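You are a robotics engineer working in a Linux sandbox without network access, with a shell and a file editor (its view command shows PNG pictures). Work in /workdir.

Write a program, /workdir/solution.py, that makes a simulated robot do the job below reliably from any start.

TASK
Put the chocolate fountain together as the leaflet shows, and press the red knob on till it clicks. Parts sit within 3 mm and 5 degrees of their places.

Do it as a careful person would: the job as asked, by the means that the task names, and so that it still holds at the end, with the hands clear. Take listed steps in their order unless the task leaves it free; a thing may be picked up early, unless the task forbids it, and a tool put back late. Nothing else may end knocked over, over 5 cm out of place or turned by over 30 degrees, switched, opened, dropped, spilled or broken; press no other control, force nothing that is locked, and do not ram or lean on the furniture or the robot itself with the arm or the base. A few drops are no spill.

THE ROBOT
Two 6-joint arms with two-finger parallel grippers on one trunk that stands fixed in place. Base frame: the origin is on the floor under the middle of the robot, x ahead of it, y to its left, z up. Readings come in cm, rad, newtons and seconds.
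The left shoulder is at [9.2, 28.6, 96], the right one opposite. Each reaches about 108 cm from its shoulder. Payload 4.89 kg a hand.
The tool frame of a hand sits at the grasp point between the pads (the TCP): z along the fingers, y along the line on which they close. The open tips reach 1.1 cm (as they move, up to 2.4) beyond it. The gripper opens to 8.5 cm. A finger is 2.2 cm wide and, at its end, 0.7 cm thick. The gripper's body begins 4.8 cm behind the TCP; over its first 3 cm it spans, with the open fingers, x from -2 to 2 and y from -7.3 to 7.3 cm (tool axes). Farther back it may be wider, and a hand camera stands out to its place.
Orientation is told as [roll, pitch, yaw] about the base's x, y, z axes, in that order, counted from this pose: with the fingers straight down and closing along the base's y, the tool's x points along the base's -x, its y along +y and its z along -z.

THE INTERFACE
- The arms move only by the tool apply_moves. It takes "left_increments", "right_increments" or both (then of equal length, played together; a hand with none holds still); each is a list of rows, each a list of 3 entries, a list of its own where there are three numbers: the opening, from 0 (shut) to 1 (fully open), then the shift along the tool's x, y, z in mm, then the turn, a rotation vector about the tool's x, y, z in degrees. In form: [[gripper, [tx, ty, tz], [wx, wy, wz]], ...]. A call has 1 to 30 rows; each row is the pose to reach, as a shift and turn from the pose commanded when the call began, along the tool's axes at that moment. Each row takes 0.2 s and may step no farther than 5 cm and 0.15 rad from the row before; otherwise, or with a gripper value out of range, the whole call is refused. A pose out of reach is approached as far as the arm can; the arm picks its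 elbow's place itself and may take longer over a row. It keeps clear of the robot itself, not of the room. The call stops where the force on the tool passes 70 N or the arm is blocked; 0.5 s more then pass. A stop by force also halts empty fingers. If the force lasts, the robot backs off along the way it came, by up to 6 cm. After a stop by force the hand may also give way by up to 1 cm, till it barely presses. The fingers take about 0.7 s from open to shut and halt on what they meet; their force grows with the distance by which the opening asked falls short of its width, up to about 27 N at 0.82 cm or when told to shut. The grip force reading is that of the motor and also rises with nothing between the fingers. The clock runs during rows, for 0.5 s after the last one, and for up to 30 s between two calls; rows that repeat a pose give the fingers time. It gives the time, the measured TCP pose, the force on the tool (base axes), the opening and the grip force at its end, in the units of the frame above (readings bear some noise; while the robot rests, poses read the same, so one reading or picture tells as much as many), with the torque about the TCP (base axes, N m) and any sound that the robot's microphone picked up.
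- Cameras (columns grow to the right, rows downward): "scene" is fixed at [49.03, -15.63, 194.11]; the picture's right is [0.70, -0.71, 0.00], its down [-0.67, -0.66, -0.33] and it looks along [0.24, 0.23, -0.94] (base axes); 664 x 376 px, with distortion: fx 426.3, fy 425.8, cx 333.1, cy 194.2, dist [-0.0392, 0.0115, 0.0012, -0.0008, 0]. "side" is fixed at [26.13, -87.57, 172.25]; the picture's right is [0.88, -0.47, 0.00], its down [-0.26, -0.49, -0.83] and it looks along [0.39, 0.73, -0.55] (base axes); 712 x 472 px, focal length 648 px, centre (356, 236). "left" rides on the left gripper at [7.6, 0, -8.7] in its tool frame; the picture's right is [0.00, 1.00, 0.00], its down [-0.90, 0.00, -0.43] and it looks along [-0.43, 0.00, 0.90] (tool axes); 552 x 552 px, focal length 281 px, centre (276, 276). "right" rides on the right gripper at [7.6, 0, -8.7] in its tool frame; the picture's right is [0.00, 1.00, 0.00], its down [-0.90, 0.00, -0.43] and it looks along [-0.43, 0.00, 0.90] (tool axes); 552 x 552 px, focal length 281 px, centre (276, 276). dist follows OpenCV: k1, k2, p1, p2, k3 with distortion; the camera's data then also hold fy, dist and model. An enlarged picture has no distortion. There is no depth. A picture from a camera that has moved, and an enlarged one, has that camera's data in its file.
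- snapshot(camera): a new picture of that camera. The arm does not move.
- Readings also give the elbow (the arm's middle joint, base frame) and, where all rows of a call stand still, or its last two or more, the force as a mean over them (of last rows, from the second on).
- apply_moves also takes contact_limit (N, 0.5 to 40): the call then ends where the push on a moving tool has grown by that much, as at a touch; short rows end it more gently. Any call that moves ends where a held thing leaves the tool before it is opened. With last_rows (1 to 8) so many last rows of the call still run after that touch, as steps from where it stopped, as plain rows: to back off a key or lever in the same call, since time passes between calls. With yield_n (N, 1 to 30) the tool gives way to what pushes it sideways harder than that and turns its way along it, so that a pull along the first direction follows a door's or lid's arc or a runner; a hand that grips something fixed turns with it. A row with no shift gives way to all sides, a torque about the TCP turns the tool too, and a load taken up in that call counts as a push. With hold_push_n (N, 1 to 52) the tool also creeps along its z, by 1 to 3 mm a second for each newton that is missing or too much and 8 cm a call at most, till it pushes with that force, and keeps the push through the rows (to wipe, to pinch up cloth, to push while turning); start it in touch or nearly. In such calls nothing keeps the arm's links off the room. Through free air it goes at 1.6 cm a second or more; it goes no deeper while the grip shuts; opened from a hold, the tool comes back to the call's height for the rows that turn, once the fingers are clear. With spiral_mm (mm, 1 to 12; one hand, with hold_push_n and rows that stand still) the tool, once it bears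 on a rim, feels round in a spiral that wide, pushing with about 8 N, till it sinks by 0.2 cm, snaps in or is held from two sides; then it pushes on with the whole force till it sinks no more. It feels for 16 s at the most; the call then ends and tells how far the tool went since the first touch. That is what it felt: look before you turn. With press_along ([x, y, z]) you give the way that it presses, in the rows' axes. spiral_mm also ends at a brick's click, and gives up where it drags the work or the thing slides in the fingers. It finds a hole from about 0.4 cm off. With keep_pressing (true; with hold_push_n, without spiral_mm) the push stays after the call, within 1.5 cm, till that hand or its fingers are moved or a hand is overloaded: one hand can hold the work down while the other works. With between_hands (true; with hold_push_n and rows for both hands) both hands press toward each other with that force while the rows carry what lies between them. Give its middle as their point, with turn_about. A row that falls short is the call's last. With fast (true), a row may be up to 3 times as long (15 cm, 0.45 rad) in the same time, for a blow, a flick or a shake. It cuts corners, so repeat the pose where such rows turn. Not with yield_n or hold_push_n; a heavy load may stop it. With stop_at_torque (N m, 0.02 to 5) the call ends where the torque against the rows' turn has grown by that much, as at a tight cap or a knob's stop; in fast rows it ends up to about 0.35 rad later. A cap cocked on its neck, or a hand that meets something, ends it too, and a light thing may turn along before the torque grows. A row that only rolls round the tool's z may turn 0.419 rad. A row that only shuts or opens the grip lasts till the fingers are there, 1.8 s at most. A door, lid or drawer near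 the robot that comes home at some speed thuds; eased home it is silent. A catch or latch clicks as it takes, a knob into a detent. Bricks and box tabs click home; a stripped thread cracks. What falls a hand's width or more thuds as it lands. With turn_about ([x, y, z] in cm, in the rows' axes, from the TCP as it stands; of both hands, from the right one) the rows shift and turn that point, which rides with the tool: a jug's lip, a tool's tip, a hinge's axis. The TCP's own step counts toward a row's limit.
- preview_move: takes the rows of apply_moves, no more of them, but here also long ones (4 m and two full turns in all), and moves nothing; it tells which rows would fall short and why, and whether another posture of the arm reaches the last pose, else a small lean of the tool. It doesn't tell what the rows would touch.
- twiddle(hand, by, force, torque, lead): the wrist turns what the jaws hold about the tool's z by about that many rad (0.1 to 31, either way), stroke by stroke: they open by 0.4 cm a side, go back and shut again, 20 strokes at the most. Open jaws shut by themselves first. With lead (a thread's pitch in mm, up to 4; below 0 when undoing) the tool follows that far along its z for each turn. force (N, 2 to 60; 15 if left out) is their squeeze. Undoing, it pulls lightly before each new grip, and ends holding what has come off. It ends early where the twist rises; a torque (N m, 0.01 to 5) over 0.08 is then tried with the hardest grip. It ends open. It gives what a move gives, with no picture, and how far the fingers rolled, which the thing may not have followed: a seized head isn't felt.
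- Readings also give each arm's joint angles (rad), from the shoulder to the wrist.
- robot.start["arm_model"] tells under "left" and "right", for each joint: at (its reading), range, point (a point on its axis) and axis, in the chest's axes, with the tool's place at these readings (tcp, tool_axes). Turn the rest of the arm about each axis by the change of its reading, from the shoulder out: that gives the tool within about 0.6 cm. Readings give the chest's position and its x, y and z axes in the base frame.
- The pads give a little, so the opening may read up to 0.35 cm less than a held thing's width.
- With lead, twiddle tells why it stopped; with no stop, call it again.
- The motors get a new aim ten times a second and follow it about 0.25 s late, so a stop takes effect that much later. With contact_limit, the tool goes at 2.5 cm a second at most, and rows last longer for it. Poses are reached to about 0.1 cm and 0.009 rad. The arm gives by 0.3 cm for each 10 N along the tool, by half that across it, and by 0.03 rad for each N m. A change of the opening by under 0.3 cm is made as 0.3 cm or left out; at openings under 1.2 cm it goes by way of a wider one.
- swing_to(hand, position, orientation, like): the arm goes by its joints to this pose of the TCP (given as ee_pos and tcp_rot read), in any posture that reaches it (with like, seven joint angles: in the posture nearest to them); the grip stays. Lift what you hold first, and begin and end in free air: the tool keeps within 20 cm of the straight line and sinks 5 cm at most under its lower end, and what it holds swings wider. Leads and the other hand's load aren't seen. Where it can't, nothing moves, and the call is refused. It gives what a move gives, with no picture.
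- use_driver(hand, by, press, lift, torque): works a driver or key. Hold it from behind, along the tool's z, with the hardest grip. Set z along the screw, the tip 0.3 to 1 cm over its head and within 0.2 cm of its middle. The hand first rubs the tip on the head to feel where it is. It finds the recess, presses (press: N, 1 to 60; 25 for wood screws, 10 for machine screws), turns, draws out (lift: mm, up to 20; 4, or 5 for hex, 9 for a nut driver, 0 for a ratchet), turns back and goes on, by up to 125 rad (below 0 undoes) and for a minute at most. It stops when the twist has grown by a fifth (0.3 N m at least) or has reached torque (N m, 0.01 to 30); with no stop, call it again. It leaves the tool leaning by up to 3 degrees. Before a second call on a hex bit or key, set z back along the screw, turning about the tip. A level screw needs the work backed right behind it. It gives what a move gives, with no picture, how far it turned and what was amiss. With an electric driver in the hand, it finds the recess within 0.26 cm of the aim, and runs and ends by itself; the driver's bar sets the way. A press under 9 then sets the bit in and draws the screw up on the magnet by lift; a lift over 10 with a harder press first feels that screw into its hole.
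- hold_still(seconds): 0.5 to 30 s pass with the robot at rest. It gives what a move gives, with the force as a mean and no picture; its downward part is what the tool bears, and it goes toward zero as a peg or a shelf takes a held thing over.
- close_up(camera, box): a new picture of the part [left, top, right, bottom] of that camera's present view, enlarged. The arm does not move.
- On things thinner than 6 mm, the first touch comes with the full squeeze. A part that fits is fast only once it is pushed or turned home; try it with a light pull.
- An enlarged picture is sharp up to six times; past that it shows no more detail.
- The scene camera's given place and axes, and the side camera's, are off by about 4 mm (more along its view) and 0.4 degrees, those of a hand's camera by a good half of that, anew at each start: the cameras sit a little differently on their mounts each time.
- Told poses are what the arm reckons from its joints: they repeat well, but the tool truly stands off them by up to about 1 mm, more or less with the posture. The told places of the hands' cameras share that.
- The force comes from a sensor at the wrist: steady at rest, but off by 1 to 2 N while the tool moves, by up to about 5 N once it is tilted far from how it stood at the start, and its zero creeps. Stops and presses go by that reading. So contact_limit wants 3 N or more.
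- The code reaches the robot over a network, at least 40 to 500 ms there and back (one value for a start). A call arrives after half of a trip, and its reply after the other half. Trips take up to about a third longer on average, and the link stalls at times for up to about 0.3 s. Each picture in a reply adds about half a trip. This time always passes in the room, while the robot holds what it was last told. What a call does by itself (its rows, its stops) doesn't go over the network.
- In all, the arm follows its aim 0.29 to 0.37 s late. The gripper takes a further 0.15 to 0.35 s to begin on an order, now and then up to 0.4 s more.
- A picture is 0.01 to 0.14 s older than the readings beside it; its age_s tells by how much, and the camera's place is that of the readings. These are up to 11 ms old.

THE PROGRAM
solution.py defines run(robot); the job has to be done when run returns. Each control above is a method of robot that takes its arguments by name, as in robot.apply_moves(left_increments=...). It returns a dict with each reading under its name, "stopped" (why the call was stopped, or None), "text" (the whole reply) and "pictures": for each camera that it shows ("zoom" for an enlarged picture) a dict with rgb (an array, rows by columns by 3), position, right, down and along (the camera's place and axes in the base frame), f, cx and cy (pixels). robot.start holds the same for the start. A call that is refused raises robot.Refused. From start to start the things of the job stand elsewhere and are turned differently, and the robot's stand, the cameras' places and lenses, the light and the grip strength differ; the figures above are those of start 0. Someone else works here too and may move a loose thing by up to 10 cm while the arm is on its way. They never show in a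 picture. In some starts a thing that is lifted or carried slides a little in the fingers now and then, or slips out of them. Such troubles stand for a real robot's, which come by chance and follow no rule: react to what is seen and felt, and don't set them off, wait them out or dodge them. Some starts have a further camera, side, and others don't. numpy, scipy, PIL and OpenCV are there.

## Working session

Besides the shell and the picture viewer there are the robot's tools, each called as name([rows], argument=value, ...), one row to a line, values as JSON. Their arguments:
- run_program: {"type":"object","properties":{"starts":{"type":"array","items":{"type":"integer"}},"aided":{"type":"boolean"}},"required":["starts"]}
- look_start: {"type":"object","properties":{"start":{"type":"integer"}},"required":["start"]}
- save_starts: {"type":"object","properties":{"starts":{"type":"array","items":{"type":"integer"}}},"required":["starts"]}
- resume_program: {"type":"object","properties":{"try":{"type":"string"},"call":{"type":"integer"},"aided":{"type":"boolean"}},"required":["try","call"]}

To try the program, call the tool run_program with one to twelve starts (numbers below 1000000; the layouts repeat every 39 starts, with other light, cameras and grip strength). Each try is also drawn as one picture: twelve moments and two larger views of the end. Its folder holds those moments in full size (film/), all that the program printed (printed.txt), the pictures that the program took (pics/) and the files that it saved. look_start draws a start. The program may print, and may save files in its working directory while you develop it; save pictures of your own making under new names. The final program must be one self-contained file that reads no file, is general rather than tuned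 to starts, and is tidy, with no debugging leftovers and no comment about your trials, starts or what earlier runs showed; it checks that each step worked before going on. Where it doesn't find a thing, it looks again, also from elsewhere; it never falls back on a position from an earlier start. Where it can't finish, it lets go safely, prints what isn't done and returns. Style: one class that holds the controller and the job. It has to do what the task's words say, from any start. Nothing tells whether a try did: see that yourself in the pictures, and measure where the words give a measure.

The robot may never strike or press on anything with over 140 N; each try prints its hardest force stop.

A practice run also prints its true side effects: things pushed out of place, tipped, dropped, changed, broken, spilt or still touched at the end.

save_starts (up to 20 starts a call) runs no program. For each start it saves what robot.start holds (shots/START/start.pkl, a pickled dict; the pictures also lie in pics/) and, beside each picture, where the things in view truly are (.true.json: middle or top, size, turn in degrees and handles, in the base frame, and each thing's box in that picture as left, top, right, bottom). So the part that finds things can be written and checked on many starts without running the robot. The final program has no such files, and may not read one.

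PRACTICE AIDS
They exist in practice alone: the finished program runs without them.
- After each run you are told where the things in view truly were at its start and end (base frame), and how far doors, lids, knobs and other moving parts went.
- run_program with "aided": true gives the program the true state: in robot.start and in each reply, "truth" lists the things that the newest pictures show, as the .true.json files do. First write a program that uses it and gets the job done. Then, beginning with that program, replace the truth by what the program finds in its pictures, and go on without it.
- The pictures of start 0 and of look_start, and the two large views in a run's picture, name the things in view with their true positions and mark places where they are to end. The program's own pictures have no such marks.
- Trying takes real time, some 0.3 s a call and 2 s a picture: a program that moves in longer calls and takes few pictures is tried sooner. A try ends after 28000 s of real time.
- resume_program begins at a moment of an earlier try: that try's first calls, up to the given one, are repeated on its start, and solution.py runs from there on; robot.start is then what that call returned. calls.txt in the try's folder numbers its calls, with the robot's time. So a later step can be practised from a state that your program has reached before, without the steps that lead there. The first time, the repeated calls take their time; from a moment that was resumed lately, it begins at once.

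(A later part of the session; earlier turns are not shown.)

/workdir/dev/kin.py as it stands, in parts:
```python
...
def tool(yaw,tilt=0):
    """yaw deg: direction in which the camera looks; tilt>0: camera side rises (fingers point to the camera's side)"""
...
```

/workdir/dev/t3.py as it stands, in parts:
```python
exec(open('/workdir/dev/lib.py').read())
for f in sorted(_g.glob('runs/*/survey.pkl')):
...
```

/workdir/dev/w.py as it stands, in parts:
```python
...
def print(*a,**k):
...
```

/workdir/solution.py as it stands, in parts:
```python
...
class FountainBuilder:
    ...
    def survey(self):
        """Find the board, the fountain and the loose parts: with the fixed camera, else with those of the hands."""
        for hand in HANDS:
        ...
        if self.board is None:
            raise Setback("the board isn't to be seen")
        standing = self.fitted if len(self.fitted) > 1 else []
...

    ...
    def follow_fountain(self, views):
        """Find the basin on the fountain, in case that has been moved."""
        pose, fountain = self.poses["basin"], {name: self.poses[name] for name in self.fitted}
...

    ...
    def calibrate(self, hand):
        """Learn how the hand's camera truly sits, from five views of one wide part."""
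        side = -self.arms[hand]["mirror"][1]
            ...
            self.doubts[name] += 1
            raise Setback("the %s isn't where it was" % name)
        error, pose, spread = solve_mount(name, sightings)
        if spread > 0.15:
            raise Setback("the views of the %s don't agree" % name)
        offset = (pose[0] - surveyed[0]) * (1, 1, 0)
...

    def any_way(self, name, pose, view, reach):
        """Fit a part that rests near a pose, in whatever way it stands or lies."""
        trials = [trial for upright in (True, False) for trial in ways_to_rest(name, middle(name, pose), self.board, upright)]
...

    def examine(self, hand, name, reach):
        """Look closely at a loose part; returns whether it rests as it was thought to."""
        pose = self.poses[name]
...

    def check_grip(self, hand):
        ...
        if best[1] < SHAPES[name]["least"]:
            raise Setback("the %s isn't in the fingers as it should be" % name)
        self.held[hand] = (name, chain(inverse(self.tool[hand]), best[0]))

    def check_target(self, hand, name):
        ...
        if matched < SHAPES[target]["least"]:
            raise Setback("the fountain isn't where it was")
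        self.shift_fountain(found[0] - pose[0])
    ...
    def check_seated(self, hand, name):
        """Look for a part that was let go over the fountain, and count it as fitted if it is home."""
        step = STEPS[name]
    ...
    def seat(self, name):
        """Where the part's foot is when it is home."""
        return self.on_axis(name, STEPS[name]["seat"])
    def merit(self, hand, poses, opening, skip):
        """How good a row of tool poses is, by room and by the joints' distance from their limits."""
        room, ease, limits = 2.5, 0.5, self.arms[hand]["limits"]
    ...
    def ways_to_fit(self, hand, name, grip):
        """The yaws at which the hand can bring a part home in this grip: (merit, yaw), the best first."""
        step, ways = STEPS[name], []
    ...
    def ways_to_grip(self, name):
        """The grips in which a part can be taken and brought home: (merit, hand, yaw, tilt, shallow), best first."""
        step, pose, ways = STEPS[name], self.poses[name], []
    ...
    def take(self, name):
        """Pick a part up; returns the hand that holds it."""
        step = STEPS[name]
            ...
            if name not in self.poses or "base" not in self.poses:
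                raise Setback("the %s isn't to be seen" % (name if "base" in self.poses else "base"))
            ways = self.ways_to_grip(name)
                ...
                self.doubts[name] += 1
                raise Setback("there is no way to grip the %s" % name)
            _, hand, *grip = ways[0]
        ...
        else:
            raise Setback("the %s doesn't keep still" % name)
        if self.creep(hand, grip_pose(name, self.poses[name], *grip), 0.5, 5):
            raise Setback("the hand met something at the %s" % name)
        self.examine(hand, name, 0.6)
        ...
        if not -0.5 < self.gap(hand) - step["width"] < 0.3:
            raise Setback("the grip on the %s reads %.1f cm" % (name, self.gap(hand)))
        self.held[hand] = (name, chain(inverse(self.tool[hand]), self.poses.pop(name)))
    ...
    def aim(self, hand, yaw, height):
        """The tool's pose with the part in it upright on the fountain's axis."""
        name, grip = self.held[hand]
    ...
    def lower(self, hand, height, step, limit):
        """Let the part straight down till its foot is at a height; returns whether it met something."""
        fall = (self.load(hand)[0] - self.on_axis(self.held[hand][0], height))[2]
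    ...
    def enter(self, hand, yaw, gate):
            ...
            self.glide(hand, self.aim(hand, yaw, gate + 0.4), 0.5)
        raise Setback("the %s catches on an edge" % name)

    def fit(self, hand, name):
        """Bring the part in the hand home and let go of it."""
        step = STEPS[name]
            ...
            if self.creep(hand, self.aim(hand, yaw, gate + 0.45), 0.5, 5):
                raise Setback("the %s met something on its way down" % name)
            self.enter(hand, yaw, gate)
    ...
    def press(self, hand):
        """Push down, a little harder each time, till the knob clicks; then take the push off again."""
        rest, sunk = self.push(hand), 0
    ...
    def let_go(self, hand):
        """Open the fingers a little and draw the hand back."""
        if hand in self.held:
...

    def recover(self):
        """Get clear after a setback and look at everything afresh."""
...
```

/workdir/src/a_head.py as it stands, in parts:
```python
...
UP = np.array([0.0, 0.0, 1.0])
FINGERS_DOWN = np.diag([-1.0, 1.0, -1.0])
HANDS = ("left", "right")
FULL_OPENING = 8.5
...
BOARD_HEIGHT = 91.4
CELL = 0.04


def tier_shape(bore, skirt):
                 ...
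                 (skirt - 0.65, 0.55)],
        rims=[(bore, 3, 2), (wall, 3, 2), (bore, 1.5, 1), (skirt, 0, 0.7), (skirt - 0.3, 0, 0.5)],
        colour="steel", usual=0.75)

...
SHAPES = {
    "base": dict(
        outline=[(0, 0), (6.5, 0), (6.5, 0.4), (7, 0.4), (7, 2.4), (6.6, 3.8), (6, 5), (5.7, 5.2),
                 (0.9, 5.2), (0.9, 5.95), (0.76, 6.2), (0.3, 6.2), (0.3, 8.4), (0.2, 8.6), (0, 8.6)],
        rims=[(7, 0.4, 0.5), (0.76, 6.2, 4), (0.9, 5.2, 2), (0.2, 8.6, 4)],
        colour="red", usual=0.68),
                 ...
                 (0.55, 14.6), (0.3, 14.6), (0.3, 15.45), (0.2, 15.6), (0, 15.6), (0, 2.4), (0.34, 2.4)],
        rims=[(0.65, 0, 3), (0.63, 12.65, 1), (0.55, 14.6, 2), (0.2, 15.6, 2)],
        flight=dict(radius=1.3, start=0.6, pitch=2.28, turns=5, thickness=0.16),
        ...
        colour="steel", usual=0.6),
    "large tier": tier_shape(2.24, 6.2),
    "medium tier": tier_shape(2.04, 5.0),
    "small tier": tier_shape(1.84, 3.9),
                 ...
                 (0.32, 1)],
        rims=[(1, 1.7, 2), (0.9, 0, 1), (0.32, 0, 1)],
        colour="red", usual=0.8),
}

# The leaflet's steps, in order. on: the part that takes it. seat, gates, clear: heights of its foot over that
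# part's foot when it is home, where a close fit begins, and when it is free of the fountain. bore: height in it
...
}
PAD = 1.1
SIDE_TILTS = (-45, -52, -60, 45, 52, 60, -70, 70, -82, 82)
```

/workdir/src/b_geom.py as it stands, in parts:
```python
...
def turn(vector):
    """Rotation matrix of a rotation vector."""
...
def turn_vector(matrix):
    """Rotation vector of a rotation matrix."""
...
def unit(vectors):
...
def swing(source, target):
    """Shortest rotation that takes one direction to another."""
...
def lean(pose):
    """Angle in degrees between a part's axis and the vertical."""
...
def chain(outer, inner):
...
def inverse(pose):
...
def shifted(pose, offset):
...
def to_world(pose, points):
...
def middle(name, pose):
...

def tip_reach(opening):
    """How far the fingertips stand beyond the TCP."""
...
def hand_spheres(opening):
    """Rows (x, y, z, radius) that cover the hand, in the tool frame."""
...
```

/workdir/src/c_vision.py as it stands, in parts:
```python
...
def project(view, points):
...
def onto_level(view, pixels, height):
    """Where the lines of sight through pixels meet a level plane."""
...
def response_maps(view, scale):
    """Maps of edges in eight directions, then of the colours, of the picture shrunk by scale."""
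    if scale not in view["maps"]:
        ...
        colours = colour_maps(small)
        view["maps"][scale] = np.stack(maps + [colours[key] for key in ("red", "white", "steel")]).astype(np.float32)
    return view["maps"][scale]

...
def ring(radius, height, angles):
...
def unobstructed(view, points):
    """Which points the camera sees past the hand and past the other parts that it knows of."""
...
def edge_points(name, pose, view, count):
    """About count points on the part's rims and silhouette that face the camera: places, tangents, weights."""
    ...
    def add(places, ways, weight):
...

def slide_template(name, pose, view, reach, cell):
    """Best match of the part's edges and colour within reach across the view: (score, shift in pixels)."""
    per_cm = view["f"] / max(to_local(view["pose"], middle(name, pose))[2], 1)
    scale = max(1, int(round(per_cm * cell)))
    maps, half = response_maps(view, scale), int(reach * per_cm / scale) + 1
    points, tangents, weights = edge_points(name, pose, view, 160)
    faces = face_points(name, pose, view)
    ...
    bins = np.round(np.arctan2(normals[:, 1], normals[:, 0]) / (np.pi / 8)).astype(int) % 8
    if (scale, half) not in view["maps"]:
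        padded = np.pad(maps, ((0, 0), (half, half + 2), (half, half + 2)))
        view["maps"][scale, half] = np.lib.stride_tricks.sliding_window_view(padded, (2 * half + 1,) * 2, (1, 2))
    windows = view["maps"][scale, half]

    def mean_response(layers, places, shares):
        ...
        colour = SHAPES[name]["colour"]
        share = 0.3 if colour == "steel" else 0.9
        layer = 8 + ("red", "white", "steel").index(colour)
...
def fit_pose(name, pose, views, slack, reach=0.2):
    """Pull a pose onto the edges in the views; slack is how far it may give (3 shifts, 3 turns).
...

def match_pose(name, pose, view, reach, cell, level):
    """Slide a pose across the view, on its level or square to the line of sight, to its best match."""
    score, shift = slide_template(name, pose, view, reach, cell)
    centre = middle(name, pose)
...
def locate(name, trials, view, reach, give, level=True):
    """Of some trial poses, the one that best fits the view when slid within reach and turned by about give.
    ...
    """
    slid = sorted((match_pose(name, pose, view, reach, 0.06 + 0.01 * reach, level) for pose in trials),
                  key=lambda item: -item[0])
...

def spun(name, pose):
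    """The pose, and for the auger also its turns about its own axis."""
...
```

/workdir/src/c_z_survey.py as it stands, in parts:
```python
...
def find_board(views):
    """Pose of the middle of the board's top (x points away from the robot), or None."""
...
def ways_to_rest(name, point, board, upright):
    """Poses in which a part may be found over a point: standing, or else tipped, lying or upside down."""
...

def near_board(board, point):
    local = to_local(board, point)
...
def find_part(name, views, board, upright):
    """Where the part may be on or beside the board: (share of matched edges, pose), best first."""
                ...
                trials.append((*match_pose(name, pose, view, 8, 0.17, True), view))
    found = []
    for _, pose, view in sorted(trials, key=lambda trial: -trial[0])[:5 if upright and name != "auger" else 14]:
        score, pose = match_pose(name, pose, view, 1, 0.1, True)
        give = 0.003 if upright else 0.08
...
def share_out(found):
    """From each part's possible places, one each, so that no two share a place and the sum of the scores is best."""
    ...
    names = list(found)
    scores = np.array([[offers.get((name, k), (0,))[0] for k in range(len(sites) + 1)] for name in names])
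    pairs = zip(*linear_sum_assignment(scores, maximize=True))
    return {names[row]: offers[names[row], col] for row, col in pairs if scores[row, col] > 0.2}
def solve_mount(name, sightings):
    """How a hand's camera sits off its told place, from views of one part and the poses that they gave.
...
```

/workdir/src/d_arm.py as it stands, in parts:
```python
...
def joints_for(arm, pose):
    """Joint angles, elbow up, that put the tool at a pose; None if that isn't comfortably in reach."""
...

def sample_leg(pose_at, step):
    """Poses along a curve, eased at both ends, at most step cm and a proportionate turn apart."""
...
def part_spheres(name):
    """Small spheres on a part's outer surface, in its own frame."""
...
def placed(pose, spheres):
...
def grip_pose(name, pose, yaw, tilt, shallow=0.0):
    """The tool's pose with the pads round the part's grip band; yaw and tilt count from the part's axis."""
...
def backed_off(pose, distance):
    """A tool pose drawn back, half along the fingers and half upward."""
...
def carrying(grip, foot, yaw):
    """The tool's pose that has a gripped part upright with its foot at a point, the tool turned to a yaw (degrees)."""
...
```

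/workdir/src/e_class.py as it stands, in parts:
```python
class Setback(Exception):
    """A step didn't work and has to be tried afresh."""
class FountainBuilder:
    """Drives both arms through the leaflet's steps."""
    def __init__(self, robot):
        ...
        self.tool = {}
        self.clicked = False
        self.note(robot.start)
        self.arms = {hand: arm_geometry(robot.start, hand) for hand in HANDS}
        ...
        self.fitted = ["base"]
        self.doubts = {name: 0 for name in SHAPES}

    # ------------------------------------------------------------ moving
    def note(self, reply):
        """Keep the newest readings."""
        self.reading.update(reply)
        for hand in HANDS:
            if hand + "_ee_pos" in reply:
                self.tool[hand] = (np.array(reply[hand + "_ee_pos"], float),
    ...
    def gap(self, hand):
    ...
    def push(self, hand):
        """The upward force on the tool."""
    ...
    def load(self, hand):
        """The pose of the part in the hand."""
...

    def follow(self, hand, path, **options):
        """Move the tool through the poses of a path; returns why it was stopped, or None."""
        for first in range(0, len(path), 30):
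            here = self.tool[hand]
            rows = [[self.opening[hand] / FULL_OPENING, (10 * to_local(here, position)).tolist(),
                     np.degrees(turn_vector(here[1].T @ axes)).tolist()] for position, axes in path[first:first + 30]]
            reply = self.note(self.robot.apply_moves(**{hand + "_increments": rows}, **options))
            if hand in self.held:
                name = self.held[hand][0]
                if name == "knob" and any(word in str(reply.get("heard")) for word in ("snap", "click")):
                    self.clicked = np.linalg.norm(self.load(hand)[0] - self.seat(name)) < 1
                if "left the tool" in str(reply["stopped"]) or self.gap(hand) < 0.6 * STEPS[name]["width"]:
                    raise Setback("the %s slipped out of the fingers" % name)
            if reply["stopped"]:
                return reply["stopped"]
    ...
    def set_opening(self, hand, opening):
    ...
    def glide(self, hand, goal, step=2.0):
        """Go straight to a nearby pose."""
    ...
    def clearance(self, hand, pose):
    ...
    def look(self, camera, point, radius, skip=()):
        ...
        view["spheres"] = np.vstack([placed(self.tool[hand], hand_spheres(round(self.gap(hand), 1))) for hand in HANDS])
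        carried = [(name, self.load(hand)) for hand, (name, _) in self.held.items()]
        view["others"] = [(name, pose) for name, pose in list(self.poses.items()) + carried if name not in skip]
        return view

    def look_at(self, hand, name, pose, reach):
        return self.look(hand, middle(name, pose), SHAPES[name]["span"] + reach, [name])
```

```bash
cd /workdir && cp -r src /tmp/src_old && python3 - <<'E'
import re
def sub(f,a,b,c=1):
    s=open(f).read(); assert a in s,(f,a); open(f,'w').write(s.replace(a,b,c))
f='src/a_head.py'
sub(f,"rims=[(bore, 3, 2), (wall, 3, 2), (bore, 1.5, 1), (skirt, 0, 0.7), (skirt - 0.3, 0, 0.5)],\n        colour=\"steel\", usual=0.75)",
      "rims=[(bore, 3, 2), (wall, 3, 2), (bore, 1.48, 1), (skirt, 0, 0.7), (skirt - 0.3, 0, 0.5)],\n        colour=\"steel\", usual=0.75)")
sub(f,"rims=[(0.65, 0, 3), (0.63, 12.65, 1), (0.55, 14.6, 2), (0.2, 15.6, 2)],","rims=[(0.65, 0, 3), (0.53, 14.58, 2), (0.19, 15.55, 2)],")
sub(f,"""        rims=[(1, 1.7, 2), (0.9, 0, 1), (0.32, 0, 1)],
        colour="red", usual=0.8),
}
""","""        rims=[(0.99, 1.7, 2), (0.92, 0.96, 0.7), (0.9, 0, 1), (0.32, 0, 1)],
        colour="red", usual=0.76),
    "auger's head": dict(
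        outline=[(0, 0), (0.63, 0), (0.63, 1.85), (0.53, 1.93), (0.3, 1.93), (0.3, 2.76), (0.19, 2.9), (0, 2.9)],
        rims=[(0.53, 1.93, 1), (0.19, 2.9, 2)],
        colour="white", usual=0.6),
    "peg": dict(outline=[(0, 0), (0.35, 0), (0.35, 2), (0, 2)], usual=1),
}
""")
s=open(f).read(); i=s.index("# The leaflet's steps"); j=s.index("PAD = 1.1")
s=s[:i]+'''# The leaflet's steps, in order. sight: the part by which the fountain's axis is found. seat, gates, clear: heights
# of the foot over the base's foot when it is home, where a close fit begins, and when it is free of the fountain.
# bore: height in it of the edge that enters first. band, floor, width: the best and the lowest height to grip it
# at, and its width there. tilts: of the tool, the best first.
STEPS = {
    "basin": dict(sight="base", seat=5.2, gates=(6.2,), clear=8.6, bore=0,
                  band=1.5, floor=0.6, width=5.68, tilts=(0, -12, 12, -24, 24, -34, 34)),
    "auger": dict(sight="basin", seat=6.2, gates=(8.6,), clear=8.6, bore=0,
                  band=13.6, floor=12.25, width=1.26, tilts=(-45, -38, -52, -30)),
    "tower": dict(sight="basin", seat=5.55, gates=(18.3, 7.75), clear=21.8, bore=0,
                  band=11.5, floor=10.2, width=3.6, tilts=(-45, -52, -38, -60)),
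    "large tier": dict(sight="tower", seat=8.35, gates=(17.15, 11.35), clear=21.8, bore=1.4,
                       band=2.5, floor=1.85, width=5.12, tilts=(60, 55, 66)),
    "medium tier": dict(sight="tower", seat=11.35, gates=(17.15, 14.2), clear=21.8, bore=1.4,
                        band=2.5, floor=1.85, width=4.72, tilts=(55, 60, 48, 66)),
    "small tier": dict(sight="tower", seat=14.2, gates=(17.15,), clear=21.8, bore=1.4,
                       band=2.5, floor=1.85, width=4.32, tilts=(50, 56, 42, 62)),
    "crown cup": dict(sight="tower", seat=17.75, gates=(18.55,), clear=21.8, bore=0,
                      band=2.0, floor=0.45, width=5.6, tilts=(42, 50, 32, 58, 20)),
    "knob": dict(sight="crown cup", seat=21.0, gates=(21.8,), clear=21.8, bore=0,
                 band=1.5, floor=0.3, width=2.0, tilts=(0, -15, 15, -30, 30, -45, 45)),
}
PARTS = ("base", *STEPS)
HEAD_HEIGHT = 18.85
TRIES = 7
'''+s[j:]
open(f,'w').write(s)

f='src/c_vision.py'
sub(f,'''def slide_template(name, pose, view, reach, cell):
    """Best match of the part's edges and colour within reach across the view: (score, shift in pixels)."""''',
'''def slide_template(name, pose, view, reach, cell, tint=0.9):
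    """Best match of the part's edges within reach across the view: (score, shift in pixels).

    cell is the size of the search's steps, and tint how much the part's colour counts.
    """''')
sub(f,'''    if (scale, half) not in view["maps"]:
        padded = np.pad(maps, ((0, 0), (half, half + 2), (half, half + 2)))
        view["maps"][scale, half] = np.lib.stride_tricks.sliding_window_view(padded, (2 * half + 1,) * 2, (1, 2))
    windows = view["maps"][scale, half]
''','''    windows = np.lib.stride_tricks.sliding_window_view(maps[:, MARGIN - half:, MARGIN - half:], (2 * half + 1,) * 2, (1, 2))
''')
sub(f,"int(reach * per_cm / scale) + 1\n","min(int(reach * per_cm / scale) + 1, MARGIN - 2)\n")
sub(f,'''        view["maps"][scale] = np.stack(maps + [colours[key] for key in ("red", "white", "steel")]).astype(np.float32)
''','''        maps = np.stack(maps + [colours[key] for key in ("red", "white", "steel")]).astype(np.float32)
        view["maps"][scale] = np.pad(maps, ((0, 0), (MARGIN, MARGIN), (MARGIN, MARGIN)))
''')
sub(f,'''of the picture shrunk by scale."""''','''of the picture shrunk by scale, with a margin."""''')
sub(f,'''share = 0.3 if colour == "steel" else 0.9''','''share = 0.3 if colour == "steel" else tint''')
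sub(f,"def match_pose(name, pose, view, reach, cell, level):","def match_pose(name, pose, view, reach, cell, level, tint=0.9):")
sub(f,"score, shift = slide_template(name, pose, view, reach, cell)","score, shift = slide_template(name, pose, view, reach, cell, tint)")
s=open(f).read(); i=s.index("    slid = sorted((match_pose"); j=s.index("def spun")
s=s[:i]+'''    slid = sorted((match_pose(name, pose, view, reach, 0.06 + 0.01 * reach, level, 0.3) for pose in trials),
                  key=lambda item: -item[0])
    slack = (0.2, 0.2, 0.2, give, give, give + 0.3 * (name == "auger"))
    best = (trials[0], 0.0)
    for pose in [pose for _, pose in slid[:min(2 + len(trials) // 6, 8)]] + trials[:1]:
        if give > 0.05:
            pose = fit_pose(name, pose, [view], slack, 0.45)[0]
        pose, matched, in_sight = fit_pose(name, pose, [view], slack)
        best = max(best, (pose, matched * min(in_sight / 0.3, 1)), key=lambda item: item[1])
        if best[1] > 0.88:
            break
    return best


'''+s[j:]
open(f,'w').write(s)
sub('src/a_head.py',"CELL = 0.04\n","CELL = 0.04\nMARGIN = 90\n")

f='src/c_z_survey.py'
sub(f,'''    found = []
    for _, pose, view in sorted(trials, key=lambda trial: -trial[0])[:5 if upright and name != "auger" else 14]:
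        score, pose''','''    found, tried = [], []
    for _, pose, view in sorted(trials, key=lambda trial: -trial[0]):
        spot = middle(name, pose)
        if len(tried) == (8 if upright and name != "auger" else 24):
            break
        if not near_board(board, spot) or sum(np.linalg.norm(spot - other) < 2.5 for other in tried) >= 4:
            continue
        tried.append(spot)
        score, pose''')
sub(f,'''    scores = np.array([[offers.get((name, k), (0,))[0] for k in range(len(sites) + 1)] for name in names])
''','''    scores = np.zeros((len(names), len(sites)))
    for (name, site), (score, _) in offers.items():
        scores[names.index(name), site] = score
''')
sub(f,'''def near_board(''','''def ways_to_perch(name, base):
    """Poses in which a part may hang on the fountain without being home."""
    step, poses = STEPS[name], []
    leans = [(0, 0)] + list(itertools.product(np.radians([12, 25, 40]), np.arange(8) * np.pi / 4))
    for height, (angle, heading) in itertools.product(np.arange(step["seat"] + 1, step["clear"] + 1, 1.2), leans):
        pose = (base[0] + height * UP, swing(UP, ring(np.sin(angle), np.cos(angle), heading)))
        poses += spun(name, pose)[::3]
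    return poses


def near_board(''')

f='src/d_arm.py'
sub(f,'''def sample_leg(''','''def subdivided(start, path, step, angle):
    """A path with poses put in between, so that none is farther than a step and an angle from the one before."""
    poses = []
    for a, b in zip([start] + path, path):
        change = turn_vector(b[1] @ a[1].T)
        count = int(max(np.linalg.norm(b[0] - a[0]) / step, np.linalg.norm(change) / angle)) + 1
        poses += [(a[0] + share * (b[0] - a[0]), turn(share * change) @ a[1])
                  for share in np.arange(1, count + 1) / count]
    return poses


def sample_leg(''')

f='src/e_class.py'
sub(f,'''        self.doubts = {name: 0 for name in SHAPES}
''','''        self.doubts = {name: 0 for name in PARTS}
        self.taken_with = FINGERS_DOWN
        self.setbacks = 0
        self.dice = np.random.default_rng(0)
''')
sub(f,'''        self.clicked = False
''','''        self.clicks = 0
        self.clicked = False
''')
sub(f,'''        self.reading.update(reply)
''','''        self.reading.update(reply)
        self.clicks += any(word in str(reply.get("heard")) for word in ("snap", "click"))
''')
sub(f,'''        for first in range(0, len(path), 30):''','''        path = subdivided(self.tool[hand], path, 4.6, 0.14)
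        for first in range(0, len(path), 30):''')
sub(f,'''            if hand in self.held:
                name = self.held[hand][0]
                if name == "knob" and any(word in str(reply.get("heard")) for word in ("snap", "click")):
                    self.clicked = np.linalg.norm(self.load(hand)[0] - self.seat(name)) < 1
                if "left the tool" in str(reply["stopped"]) or self.gap(hand) < 0.6 * STEPS[name]["width"]:
                    raise Setback("the %s slipped out of the fingers" % name)
''','''            if hand in self.held and ("left the tool" in str(reply["stopped"]) or self.lost(hand)):
                raise Setback("the %s slipped out of the fingers" % self.held[hand][0])
''')
sub(f,'''    def follow(self''','''    def lost(self, hand):
        """Whether the fingers have shut farther than the part in them would let them."""
        return self.gap(hand) < 0.6 * STEPS[self.held[hand][0]]["width"]

    def follow(self''')
sub(f,'''        here = self.tool[hand]
        change = turn_vector(goal[1] @ here[1].T)
        count = int(max(np.linalg.norm(goal[0] - here[0]) / step, np.linalg.norm(change) / 0.05)) + 1
        path = [(here[0] + share * (goal[0] - here[0]), turn(share * change) @ here[1])
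                for share in np.arange(1, count + 1) / count]
        return bool(self.follow(hand, path, contact_limit=limit))
''','''        return bool(self.follow(hand, subdivided(self.tool[hand], [goal], step, 0.05), contact_limit=limit))
''')
sub(f,'''        carried = [(name, self.load(hand)) for hand, (name, _) in self.held.items()]
        view["others"] = [(name, pose) for name, pose in list(self.poses.items()) + carried if name not in skip]
        return view

    def look_at(self, hand, name, pose, reach):
        return self.look(hand, middle(name, pose), SHAPES[name]["span"] + reach, [name])
''','''        view["others"] = self.known_parts(skip)
        return view

    def known_parts(self, skip):
        carried = [(name, self.load(hand)) for hand, (name, _) in self.held.items()]
        return [(name, pose) for name, pose in list(self.poses.items()) + carried if name not in skip]

    def look_at(self, camera, name, pose, reach):
        return self.look(camera, middle(name, pose), SHAPES[name]["span"] + reach, [name, "peg"])

''')
E
cat > src/f_job.py <<'E'
    def tour(self, centre):
        """Take the empty hands in turn to where they overlook the worktop; yields the hand and what it faces."""
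        empty = [hand for hand in HANDS if hand not in self.held]
        for hand in empty:
            side = -self.arms[hand]["mirror"][1]
            self.opening[hand] = FULL_OPENING
            for along in (32, 11) + (-11, -32) * (len(empty) == 1):
                point = centre + np.array([-3, side * along, 0])
                if self.go_and_face(hand, point, 0, 0, 46):
                    yield hand, point
            self.park(hand)

    def survey(self):
        """Find the board, the fountain and the loose parts: with the fixed camera, else with those of the hands."""
        for hand in HANDS:
            self.park(hand)
        ahead = np.array([70, 0, BOARD_HEIGHT])
        if self.board is None:
            self.board = (find_board([self.look("scene", ahead, 200)])
                          or find_board([self.look(hand, point, 40) for hand, point in self.tour(ahead)]))
        if self.board is None:
            raise Setback("the board isn't to be seen")
        standing = self.fitted if len(self.fitted) > 1 else []
        loose = [name for name in PARTS if name not in standing + [name for name, _ in self.held.values()]]
        views = [self.look("scene", to_world(self.board, np.array([-2, y, 0])), 23, loose) for y in (-28, 0, 28)]
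        if standing:
            self.follow_fountain(views)
        self.poses = {name: pose for name, pose in self.poses.items() if name not in loose}
        likely = share_out({name: find_part(name, views, self.board, True) for name in loose})
        for name, (score, pose) in likely.items():
            if score > (0.36 if name in ("auger", "tower") else 0.5) and not self.doubts[name]:
                self.poses[name] = pose
        wanted = [name for name in loose
                  if name not in self.poses and (not self.seek(name, "scene", views) or self.doubts[name] > 2)]
        for hand, point in self.tour(self.board[0]) if wanted else ():
            views = [self.look(hand, point, 24)]
            wanted = [name for name in wanted if not self.seek(name, hand, views)]
            if not wanted:
                break

    def seek(self, name, camera, views):
        """Enlarge the places where a part may rest in any way; returns whether it is at one of them."""
        for view in views:
            view["others"] = self.known_parts([name, "peg"])
        options = [option for upright in (True, False)[:1 + (name != "base")]
                   for option in find_part(name, views, self.board, upright)]
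        spots, best = [], (None, 0.0)
        for _, pose in sorted(options, key=lambda option: -option[0]):
            spot = middle(name, pose)
            if len(spots) < 4 and best[1] < SHAPES[name]["usual"] and all(np.linalg.norm(spot - other) > 2.5 for other in spots):
                spots.append(spot)
                found = self.any_way(name, pose, self.look_at(camera, name, pose, 2), 1.5)
                best = max(best, found, key=lambda item: item[1])
        if best[1] > SHAPES[name]["least"]:
            self.poses[name] = best[0]
        return best[1] > SHAPES[name]["least"]

    def follow_fountain(self, views):
        """Find the basin on the fountain, in case that has been moved."""
        pose = self.poses["basin"]
        view = min(views, key=lambda view: np.abs(project(view, pose[0]) / view["rgb"].shape[1::-1] - 0.5).max())
        view["others"] = [(name, self.poses[name]) for name in self.fitted if name != "basin"]
        score, found = match_pose("basin", pose, view, 12, 0.15, True)
        if score > 0.15 and np.linalg.norm(found[0] - pose[0]) > 1.2:
            self.shift_fountain(found[0] - pose[0])
        for view in views:
            view["others"] = [(name, self.poses[name]) for name in self.fitted]

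    def shift_fountain(self, offset):
        for name in self.fitted:
            self.poses[name] = shifted(self.poses[name], offset)

    def calibrate(self, hand):
        """Learn how the hand's camera truly sits, from five views of one wide part."""
        side = -self.arms[hand]["mirror"][1]
        name = max((name for name in ("basin", "large tier", "medium tier", "base") if name in self.poses),
                   key=lambda name: (name not in self.fitted, -self.doubts[name], lean(self.poses[name]) < 3,
                                     side * self.poses[name][0][1] + SHAPES[name]["radius"]))
        self.opening[hand] = FULL_OPENING
        surveyed = pose = self.poses[name]
        sightings = []
        for yaw, tilt, aside in ((0, -5, -5), (-70, -10, 5), (0, -27, 5), (70, 10, -5), (110, 45, 5)):
            if self.go_and_face(hand, middle(name, pose), side * yaw, tilt, 22, aside):
                view = self.look_at(hand, name, pose, 3)
                trials = [shifted(pose, rise * UP) for rise in (0, 0.3, -0.3, 0.6, -0.6, 0.9, -0.9)]
                found, matched = locate(name, trials, view, 3, 0.1)
                if matched < 0.65 and (not sightings or lean(pose) > 3):
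                    found, matched = self.any_way(name, pose, view, 3)
                if matched > 0.65:
                    sightings.append((view, found))
                    pose = found
                elif not sightings:
                    break
        if len(sightings) < 3:
            self.doubts[name] += 1
            raise Setback("the %s isn't where it was" % name)
        error, pose, spread = solve_mount(name, sightings)
        if spread > 0.15:
            raise Setback("the views of the %s don't agree" % name)
        offset = (pose[0] - surveyed[0]) * (1, 1, 0)
        if not self.calibrated and np.linalg.norm(offset) < 1.8:
            self.board = shifted(self.board, offset)
            self.lenses["scene"]["pose"] = shifted(self.lenses["scene"]["pose"], offset)
            self.poses = {other: shifted(place, offset) for other, place in self.poses.items()}
        if name not in self.fitted:
            self.poses[name] = pose
        self.mount[hand] = chain(self.mount[hand], error)
        self.calibrated.add(hand)

    def any_way(self, name, pose, view, reach):
        """Fit a part that rests near a pose, in whatever way it stands or lies."""
        trials = [trial for upright in (True, False) for trial in ways_to_rest(name, middle(name, pose), self.board, upright)]
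        return locate(name, [pose] + trials, view, reach, 0.12)

    def examine(self, hand, name, reach):
        """Look closely at a loose part; returns whether it rests as it was thought to."""
        pose = self.poses[name]
        view = self.look_at(hand, name, pose, reach)
        found, matched = locate(name, spun(name, pose) if reach > 1 else [pose], view, reach,
                                0.04 if lean(pose) < 3 else 0.1)
        if matched < SHAPES[name]["usual"] and reach > 1:
            found, matched = clearly_better((found, matched), self.any_way(name, pose, view, reach))
        if matched < SHAPES[name]["least"]:
            self.doubts[name] += 1
            raise Setback("the %s isn't where it was" % name)
        self.poses[name] = found
        return alike(name, found, pose, 1.2)

    def check_grip(self, hand):
        """See how the part sits in the fingers; returns whether that is as it was, without a slide or a swing."""
        name, pose = self.held[hand][0], self.load(hand)
        view = self.look_at(hand, name, pose, 0.7)
        found, matched = locate(name, [pose], view, 0.5, 0.05, level=False)
        if matched < SHAPES[name]["usual"]:
            pads = to_world(self.tool[hand], (tip_reach(self.gap(hand)) - PAD) * UP)
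            swings = [turn(angle * self.tool[hand][1][:, 1]) for angle in np.radians(np.arange(-42, 43, 3.5))]
            trials = [shifted((pads + axes @ (pose[0] - pads), axes @ pose[1]), -fall * UP)
                      for axes, fall in itertools.product(swings, (0, 0.8))]
            found, matched = clearly_better((found, matched), locate(name, trials, view, 1.0, 0.06, level=False))
        if matched < SHAPES[name]["least"]:
            raise Setback("the %s isn't in the fingers as it should be" % name)
        self.held[hand] = (name, chain(inverse(self.tool[hand]), found))
        return alike(name, found, pose, 0.8)

    def check_fountain(self, hand, name):
        """See where the fountain's axis is and move its model there; returns whether that is about where it was."""
        sight = STEPS[name]["sight"]
        pose = (self.poses[sight][0], np.eye(3))
        found, matched = locate(sight, [pose], self.look_at(hand, sight, pose, 2.0), 2.0, 0.003)
        if matched < SHAPES[sight]["least"]:
            self.doubts[sight] += 1
            raise Setback("the fountain isn't where it was")
        self.shift_fountain(found[0] - pose[0])
        return np.linalg.norm(found[0] - pose[0]) < 1.0

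    def check_pin(self, hand):
        """The auger has some play in the tower: aim at its own head."""
        name, pose = "auger's head", (self.on_axis(HEAD_HEIGHT), np.eye(3))
        view = self.look(hand, middle(name, pose), 2, ["auger"])
        found, matched = locate(name, [pose], view, 0.3, 0.003)
        tip = to_world(found, SHAPES[name]["height"] * UP)
        offset = onto_level(view, project(view, tip), pose[0][2] + SHAPES[name]["height"]) - pose[0]
        if matched > SHAPES[name]["least"] and np.linalg.norm(offset[:2]) < 0.35:
            self.shift_fountain(offset * (1, 1, 0))

    def check_seated(self, hand, name):
        """Look for a part that was let go over the fountain, and count it as fitted if it is home."""
        home = (self.seat(name), np.eye(3))
        view = self.look_at(hand, name, home, 1.5)
        pose, matched = locate(name, spun(name, home), view, 0.5, 0.02)
        if matched < SHAPES[name]["least"]:
            view = self.look_at(hand, name, shifted(home, (STEPS[name]["clear"] - STEPS[name]["seat"]) / 2 * UP), 8)
            pose, matched = locate(name, ways_to_perch(name, self.poses["base"]), view, 1.5, 0.1, level=False)
        if matched < SHAPES[name]["least"]:
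            return False
        self.poses[name] = pose
        if alike(name, pose, home, 0.45) and (name != "knob" or self.clicked):
            self.poses[name] = home
            self.fitted.append(name)
        return True

    def inspect_fountain(self, name):
        """Look from several sides for a part on the fountain; returns whether it is there."""
        point = middle(name, (self.seat(name), np.eye(3)))
        for hand in sorted(self.calibrated, key=lambda hand: np.linalg.norm(self.tool[hand][0] - point)):
            self.park(other_hand(hand))
            for yaw in (0, 60, -60):
                if self.go_and_face(hand, point, yaw, -15, 24) and self.check_seated(hand, name):
                    return True
        return False

    # ------------------------------------------------------------ planning

    def on_axis(self, height):
        """A point on the fountain's axis."""
        return self.poses["base"][0] + height * UP

    def seat(self, name):
        """Where the part's foot is when it is home."""
        return self.on_axis(STEPS[name]["seat"])

    def merit(self, hand, poses, opening, skip):
        """How good a row of tool poses is, by room and by the joints' distance from their limits."""
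        room, ease, limits = 2.5, 0.5, self.arms[hand]["limits"]
        for pose in poses:
            floor, nearest = self.clearances(hand, pose, opening, skip, loaded=False)
            if floor < 0.1 or nearest < 0.2:
                return -np.inf
            joints = joints_for(self.arms[hand], pose)
            room, ease = min(room, nearest), min(ease, *(joints - limits[:, 0]), *(limits[:, 1] - joints))
        return room + 4 * ease

    def whim(self):
        """A little chance in the choice of a way, so that a step isn't tried the same way after a setback."""
        return self.dice.uniform(0, 0.4 * min(self.setbacks, 3))

    def ways_to_fit(self, hand, name, grip):
        """The yaws at which the hand can bring a part home in this grip: (merit, yaw), the best first."""
        step, ways = STEPS[name], []
        for yaw in range(-180, 180, 15):
            poses = [carrying(grip, self.on_axis(height), yaw)
                     for height in np.linspace(step["seat"], step["clear"] + 2.5, 5)]
            merit = self.merit(hand, poses + [backed_off(poses[0], 6)], step["width"] + 1.2, [name])
            if merit > -np.inf:
                ways.append((merit - 0.1 * abs(joints_for(self.arms[hand], poses[0])[-1]) + self.whim(), yaw))
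        return sorted(ways, reverse=True)

    def ways_to_grip(self, name):
        """The grips in which a part can be taken and brought home: (merit, hand, yaw, tilt, shallow), best first."""
        step, pose, ways = STEPS[name], self.poses[name], []
        opening = min(step["width"] + 2.0, FULL_OPENING)
        tilts = step["tilts"] if lean(pose) < 45 else SIDE_TILTS
        for hand, (rank, tilt) in itertools.product(HANDS, enumerate(tilts)):
            fits = self.ways_to_fit(hand, name, chain(inverse(grip_pose(name, pose, 0, tilt)), pose))
            for yaw in range(-180, 180, 15 if lean(pose) < 45 else 10) if fits else ():
                for shallow in (0.0, 0.25, 0.5, 0.75)[:1 if lean(pose) < 3 else 4]:
                    grasp = grip_pose(name, pose, yaw, tilt, shallow)
                    poses = [grasp, backed_off(grasp, 3), backed_off(grasp, 7), shifted(grasp, 3.5 * UP)]
                    merit = min(self.merit(hand, poses, opening, [name]), self.merit(hand, poses[:1], step["width"], [name]))
                    if merit > -np.inf and self.clearances(hand, grasp, opening)[1] > -0.1:
                        merit += fits[0][0] - 0.3 * rank - 2 * shallow + 0.5 * (hand in self.calibrated)
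                        ways.append((merit - 4 * abs(grasp[1][2, 1]) + self.whim(), hand, yaw, tilt, shallow))
                        break
        return sorted(ways, reverse=True)

    def lookout(self, hand, name, over):
        """A pose near the one over the seat, and turned like it, from which the camera sees the fountain best."""
        sight, best = STEPS[name]["sight"], (-np.inf, over)
        for x, y in itertools.product((0, -4, 4, -8, 8, -12, 12), repeat=2):
            pose = shifted(over, np.array([x, y, 0]))
            if self.clearance(hand, pose) > 1.8:
                view = dict(self.lenses[hand], pose=chain(pose, self.mount[hand]),
                            spheres=placed(pose, hand_spheres(round(self.gap(hand), 1))),
                            others=[(part, self.poses[part]) for part in self.fitted if part != sight]
                            + [(name, chain(pose, self.held[hand][1]))])
                points, _, weights = edge_points(sight, self.poses[sight], view, 100)
                steepness = unit(view["pose"][0] - middle(sight, self.poses[sight]))[2]
                merit = weights[unobstructed(view, points)].sum() / weights.sum() + 0.4 * steepness
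                best = max(best, (merit - 0.015 * np.hypot(x, y), pose), key=lambda item: item[0])
        return best[1]

    # ------------------------------------------------------------ taking and fitting

    def approach(self, name):
        """Bring an open hand near a part and see it from there; returns the hand and the grip to use."""
        for _ in range(5):
            for needed in (name, "base"):
                if needed not in self.poses:
                    raise Setback("the %s isn't to be seen" % needed)
            for _, hand, *grip in self.ways_to_grip(name)[:8]:
                self.park(other_hand(hand))
                self.opening[hand] = min(STEPS[name]["width"] + 2.0, FULL_OPENING)
                near = backed_off(grip_pose(name, self.poses[name], *grip), 7)
                if self.route(hand, near):
                    break
            else:
                self.doubts[name] += 1
                raise Setback("there is no way to grip the %s" % name)
            if hand not in self.calibrated:
                self.calibrate(hand)
                continue
            self.travel(hand, near)
            if self.examine(hand, name, 2.5):
                return hand, grip
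        raise Setback("the %s doesn't keep still" % name)

    def take(self, name):
        """Pick a part up; returns the hand that holds it."""
        hand, grip = self.approach(name)
        if self.creep(hand, grip_pose(name, self.poses[name], *grip), 0.5, 5):
            raise Setback("the hand met something at the %s" % name)
        self.examine(hand, name, 0.6)
        self.settle(hand, grip_pose(name, self.poses[name], *grip), 0.08)
        self.set_opening(hand, 0)
        if not -0.5 < self.gap(hand) - STEPS[name]["width"] < 0.3:
            raise Setback("the grip on the %s reads %.1f cm" % (name, self.gap(hand)))
        if name == "auger":
            self.poses.setdefault("peg", self.poses[name])
        self.held[hand] = (name, chain(inverse(self.tool[hand]), self.poses.pop(name)))
        self.taken_with = self.tool[hand][1]
        self.draw_off(hand)
        return hand

    def draw_off(self, hand):
        """Lift the part in the hand off the board, or right off the fountain if it is threaded on that."""
        name, foot = self.held[hand][0], self.load(hand)[0]
        rise = max(self.board[0][2] + 3.5 - foot[2], 2)
        if self.over_fountain(name, self.load(hand)):
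            rise = self.on_axis(STEPS[name]["clear"] + 2.5)[2] - foot[2]
        if rise > 0.5 and self.creep(hand, shifted(self.tool[hand], rise * UP), 0.5, 15):
            raise Setback("the %s doesn't come free" % name)

    def over_fountain(self, name, pose):
        return "base" in self.poses and np.linalg.norm((middle(name, pose) - self.seat(name))[:2]) < 5

    def aim(self, hand, yaw, height):
        """The tool's pose with the part in it upright on the fountain's axis."""
        return carrying(self.held[hand][1], self.on_axis(height), yaw)

    def above(self, hand, height):
        """How far the foot of the part in the hand is over a height on the fountain."""
        return (self.load(hand)[0] - self.on_axis(height))[2]

    def lower(self, hand, height, step, limit):
        """Let the part straight down till its foot is at a height; returns whether it met something."""
        fall = self.above(hand, height)
        return fall > 0.05 and self.creep(hand, shifted(self.tool[hand], -fall * UP), step, limit)

    def line_up(self, hand, name):
        """Carry the part to over the fountain's axis; returns the tool's yaw there."""
        height = STEPS[name]["clear"] + 2.5
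        for _ in range(4):
            for _, yaw in self.ways_to_fit(hand, name, self.held[hand][1])[:6]:
                lookout = self.lookout(hand, name, self.aim(hand, yaw, height))
                if self.route(hand, lookout):
                    break
            else:
                self.set_down(hand)
                raise Setback("the %s can't be fitted in that grip" % name)
            self.travel(hand, lookout)
            if all([self.check_grip(hand), self.check_fountain(hand, name)]):
                if name == "knob":
                    self.check_pin(hand)
                self.travel(hand, self.aim(hand, yaw, height))
                return yaw
        raise Setback("the %s and the fountain don't keep still" % name)

    def enter(self, hand, yaw, gate):
        """Line the part up just over a close fit and ease it in; if it catches, feel round for the way in."""
        name = self.held[hand][0]
        inside = max(gate - 0.55, STEPS[name]["seat"] + 0.25)
        for spiral in (0, 3, 5):
            bore = to_world(self.held[hand][1], STEPS[name]["bore"] * UP)
            self.settle(hand, self.aim(hand, yaw, gate + 0.4), 0.035, bore)
            if not self.lower(hand, inside, 0.1, 5):
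                return
            if spiral:
                self.follow(hand, [self.tool[hand]] * 3, hold_push_n=8, spiral_mm=spiral,
                            press_along=(self.tool[hand][1].T @ -UP).tolist())
                if self.above(hand, inside) < 0:
                    self.shift_fountain((self.load(hand)[0] - self.seat(name)) * (1, 1, 0))
                    return
            self.glide(hand, shifted(self.tool[hand], (0.2 - self.above(hand, gate + 0.4)) * UP), 0.5)
        raise Setback("the %s catches on an edge" % name)

    def fit(self, hand, name):
        """Bring the part in the hand home and let go of it."""
        step = STEPS[name]
        yaw = self.line_up(hand, name)
        for gate in step["gates"]:
            if self.creep(hand, self.aim(hand, yaw, gate + 0.45), 0.5, 5):
                raise Setback("the %s met something on its way down" % name)
            if gate == step["gates"][0] and not self.check_grip(hand):
                raise Setback("the %s has shifted in the fingers" % name)
            self.enter(hand, yaw, gate)
        if not self.lower(hand, step["seat"] + 0.35, 0.3, 5):
            self.lower(hand, step["seat"] - 0.4, 0.08, 4)
        if name == "knob":
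            self.press(hand)
        self.let_go(hand)
        if not self.check_seated(hand, name) or name not in self.fitted:
            raise Setback("the %s isn't seen in its place" % name)

    def press(self, hand):
        """Push down, a little harder each time, till the knob clicks; then take the push off again."""
        rest, clicks, sunk = self.push(hand), self.clicks, 0
        while self.clicks == clicks and self.push(hand) < rest + 28 and sunk < 10:
            self.follow(hand, [shifted(self.tool[hand], -fall * UP) for fall in (0.1, 0.2, 0.2)])
            self.clicked = self.clicks > clicks
            sunk += 1
        while self.push(hand) > rest + 1 and sunk > 0:
            self.follow(hand, [shifted(self.tool[hand], 0.2 * UP)] * 2)
            sunk -= 1
        self.clicked = self.clicks > clicks
        if not self.clicked:
            raise Setback("the knob didn't click")

    def let_go(self, hand):
        """Open the fingers a little and draw the hand back."""
        width = self.gap(hand)
        if hand in self.held:
            name = self.held[hand][0]
            self.poses[name], width = self.load(hand), STEPS[name]["width"]
            del self.held[hand]
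        self.set_opening(hand, width + 1.2)
        self.glide(hand, backed_off(self.tool[hand], 6), 1.5)

    def set_down(self, hand):
        """Put the part in the hand on a free spot of the board, with the tool turned as it was when it took it."""
        name, grip = self.held[hand]
        hanging = chain((np.zeros(3), self.taken_with), grip)
        lowest = placed(hanging, part_spheres(name))[:, 2].min()
        offset = (3 - lowest) * UP - middle(name, hanging) * (1, 1, 0)
        spots = [to_world(self.board, np.array([x, y, 0])) for x in range(-9, 10, 3) for y in range(-33, 34, 3)]
        for spot in sorted(spots, key=lambda spot: np.linalg.norm(spot - self.rest_pose(hand, 25)[0])):
            over = (spot + offset, self.taken_with)
            if self.clearances(hand, shifted(over, -3 * UP))[1] > 3.5 and self.route(hand, over):
                self.travel(hand, over)
                self.creep(hand, shifted(over, -4 * UP), 0.15, 4)
                self.let_go(hand)
                return
        raise Setback("there is no room to set the %s down" % name)

    # ------------------------------------------------------------ the job

    def get_clear(self):
        """After a setback, draw the hands away from what they are at."""
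        self.note(self.robot.hold_still(seconds=1.5))
        for hand in HANDS:
            if hand not in self.held:
                if self.clearance(hand, self.tool[hand]) < 1.5:
                    self.let_go(hand)
            elif self.lost(hand):
                self.doubts[self.held[hand][0]] += 1
                self.let_go(hand)
            else:
                self.draw_off(hand)

    def recover(self, name):
        """Get clear, and look afresh where the part and everything else is."""
        self.get_clear()
        if self.setbacks % 3 == 0:
            for hand in list(self.held):
                self.set_down(hand)
        if not (name in self.poses and self.over_fountain(name, self.poses[name]) and self.inspect_fountain(name)):
            self.survey()

    def do_step(self, name):
        """Fit one part, with a fresh try after each setback; returns whether it is home."""
        self.setbacks = 0
        while name not in self.fitted and self.setbacks < TRIES:
            try:
                if self.setbacks:
                    self.recover(name)
                elif name not in self.poses:
                    self.survey()
                if name not in self.fitted:
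                    self.fit(next(iter(self.held), None) or self.take(name), name)
            except (Setback, self.robot.Refused) as trouble:
                self.setbacks += 1
                print("Setback with the %s: %s" % (name, trouble))
        return name in self.fitted

    def stand_down(self):
        """Leave nothing in the hands, and take them out of the way."""
        actions = [self.get_clear] + [functools.partial(self.set_down, hand) for hand in self.held]
        for action in actions + [functools.partial(self.park, hand) for hand in HANDS]:
            try:
                action()
            except (Setback, self.robot.Refused) as trouble:
                print("While standing down: %s" % trouble)

    def build(self):
        """Do the leaflet's steps in their order, and tell how far that went."""
        done = all(self.do_step(name) for name in STEPS)
        self.stand_down()
        if done:
            print("The fountain is assembled and its knob has clicked.")
        else:
            print("Not done. Still to be fitted: %s." % ", ".join(name for name in STEPS if name not in self.fitted))


def run(robot):
    FountainBuilder(robot).build()
E
python3 - <<'E'
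def sub(f,a,b,c=1):
    s=open(f).read(); assert a in s,(f,a); open(f,'w').write(s.replace(a,b,c))
import os; os.chdir('/workdir')
sub('src/c_vision.py','def spun(','''def clearly_better(expected, other):
    """Of two (pose, matched) pairs the expected one, unless the other matches clearly better."""
    return other if other[1] > expected[1] + 0.08 else expected


def spun(''')
sub('src/b_geom.py','def tip_reach(','''def alike(name, pose, other, distance):
    """Whether two poses of a part are within a distance and a few degrees of each other."""
    return (np.linalg.norm(middle(name, pose) - middle(name, other)) < distance
            and pose[1][:, 2] @ other[1][:, 2] > np.cos(np.radians(5)))


def other_hand(hand):
    return HANDS[hand == "left"]


def tip_reach(''')
sub('src/f_job.py','''        actions = [self.get_clear] + [functools.partial(self.set_down, hand) for hand in self.held]
        for action in actions + [functools.partial(self.park, hand) for hand in HANDS]:
''','''        for action in [self.get_clear, self.empty_hands] + [functools.partial(self.park, hand) for hand in HANDS]:
''')
sub('src/f_job.py','''            for hand in list(self.held):
                self.set_down(hand)
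        if not (name''','''            self.empty_hands()
        if not (name''')
sub('src/f_job.py','''    def recover(self''','''    def empty_hands(self):
        for hand in list(self.held):
            self.set_down(hand)

    def recover(self''')
E
cat dev/t3.py
```

```text
exec(open('/workdir/dev/lib.py').read())
for f in sorted(_g.glob('runs/*/survey.pkl')):
    out,T,c=pickle.load(open(f,'rb')); T={NAMES.get(k,k):v for k,v in T.items()}
    for key in ('scene','hand'):
        t=time.time()
        V=[make_view(p) for p in out[key]]; b=find_board([make_view(out['full'])] if key=='scene' else V)
        s=f'{f[9:17]} {key} board '+(f'{(b[0]-c)[:2].round(1)} {np.degrees(turn_vector(b[1])[2]):.0f}' if b else 'None')
        b=b or (c,np.eye(3))
        for n in SHAPES:
            F=find_part(n,V,b,True)
            e=[np.linalg.norm(middle(n,p)[:2]-T[n]['centre'][:2]) for q,p in F]
            good=max([q for (q,p),d in zip(F,e) if d<1.8],default=0); bad=max([q for (q,p),d in zip(F,e) if d>=1.8],default=0)
            s+=f' {n[:3]} {good*100:.0f}/{bad*100:.0f}'+('!' if bad>=good else '')+('t' if T[n]['tilt'] else '')
        print(s,'%.0fs'%(time.time()-t),flush=True)
```

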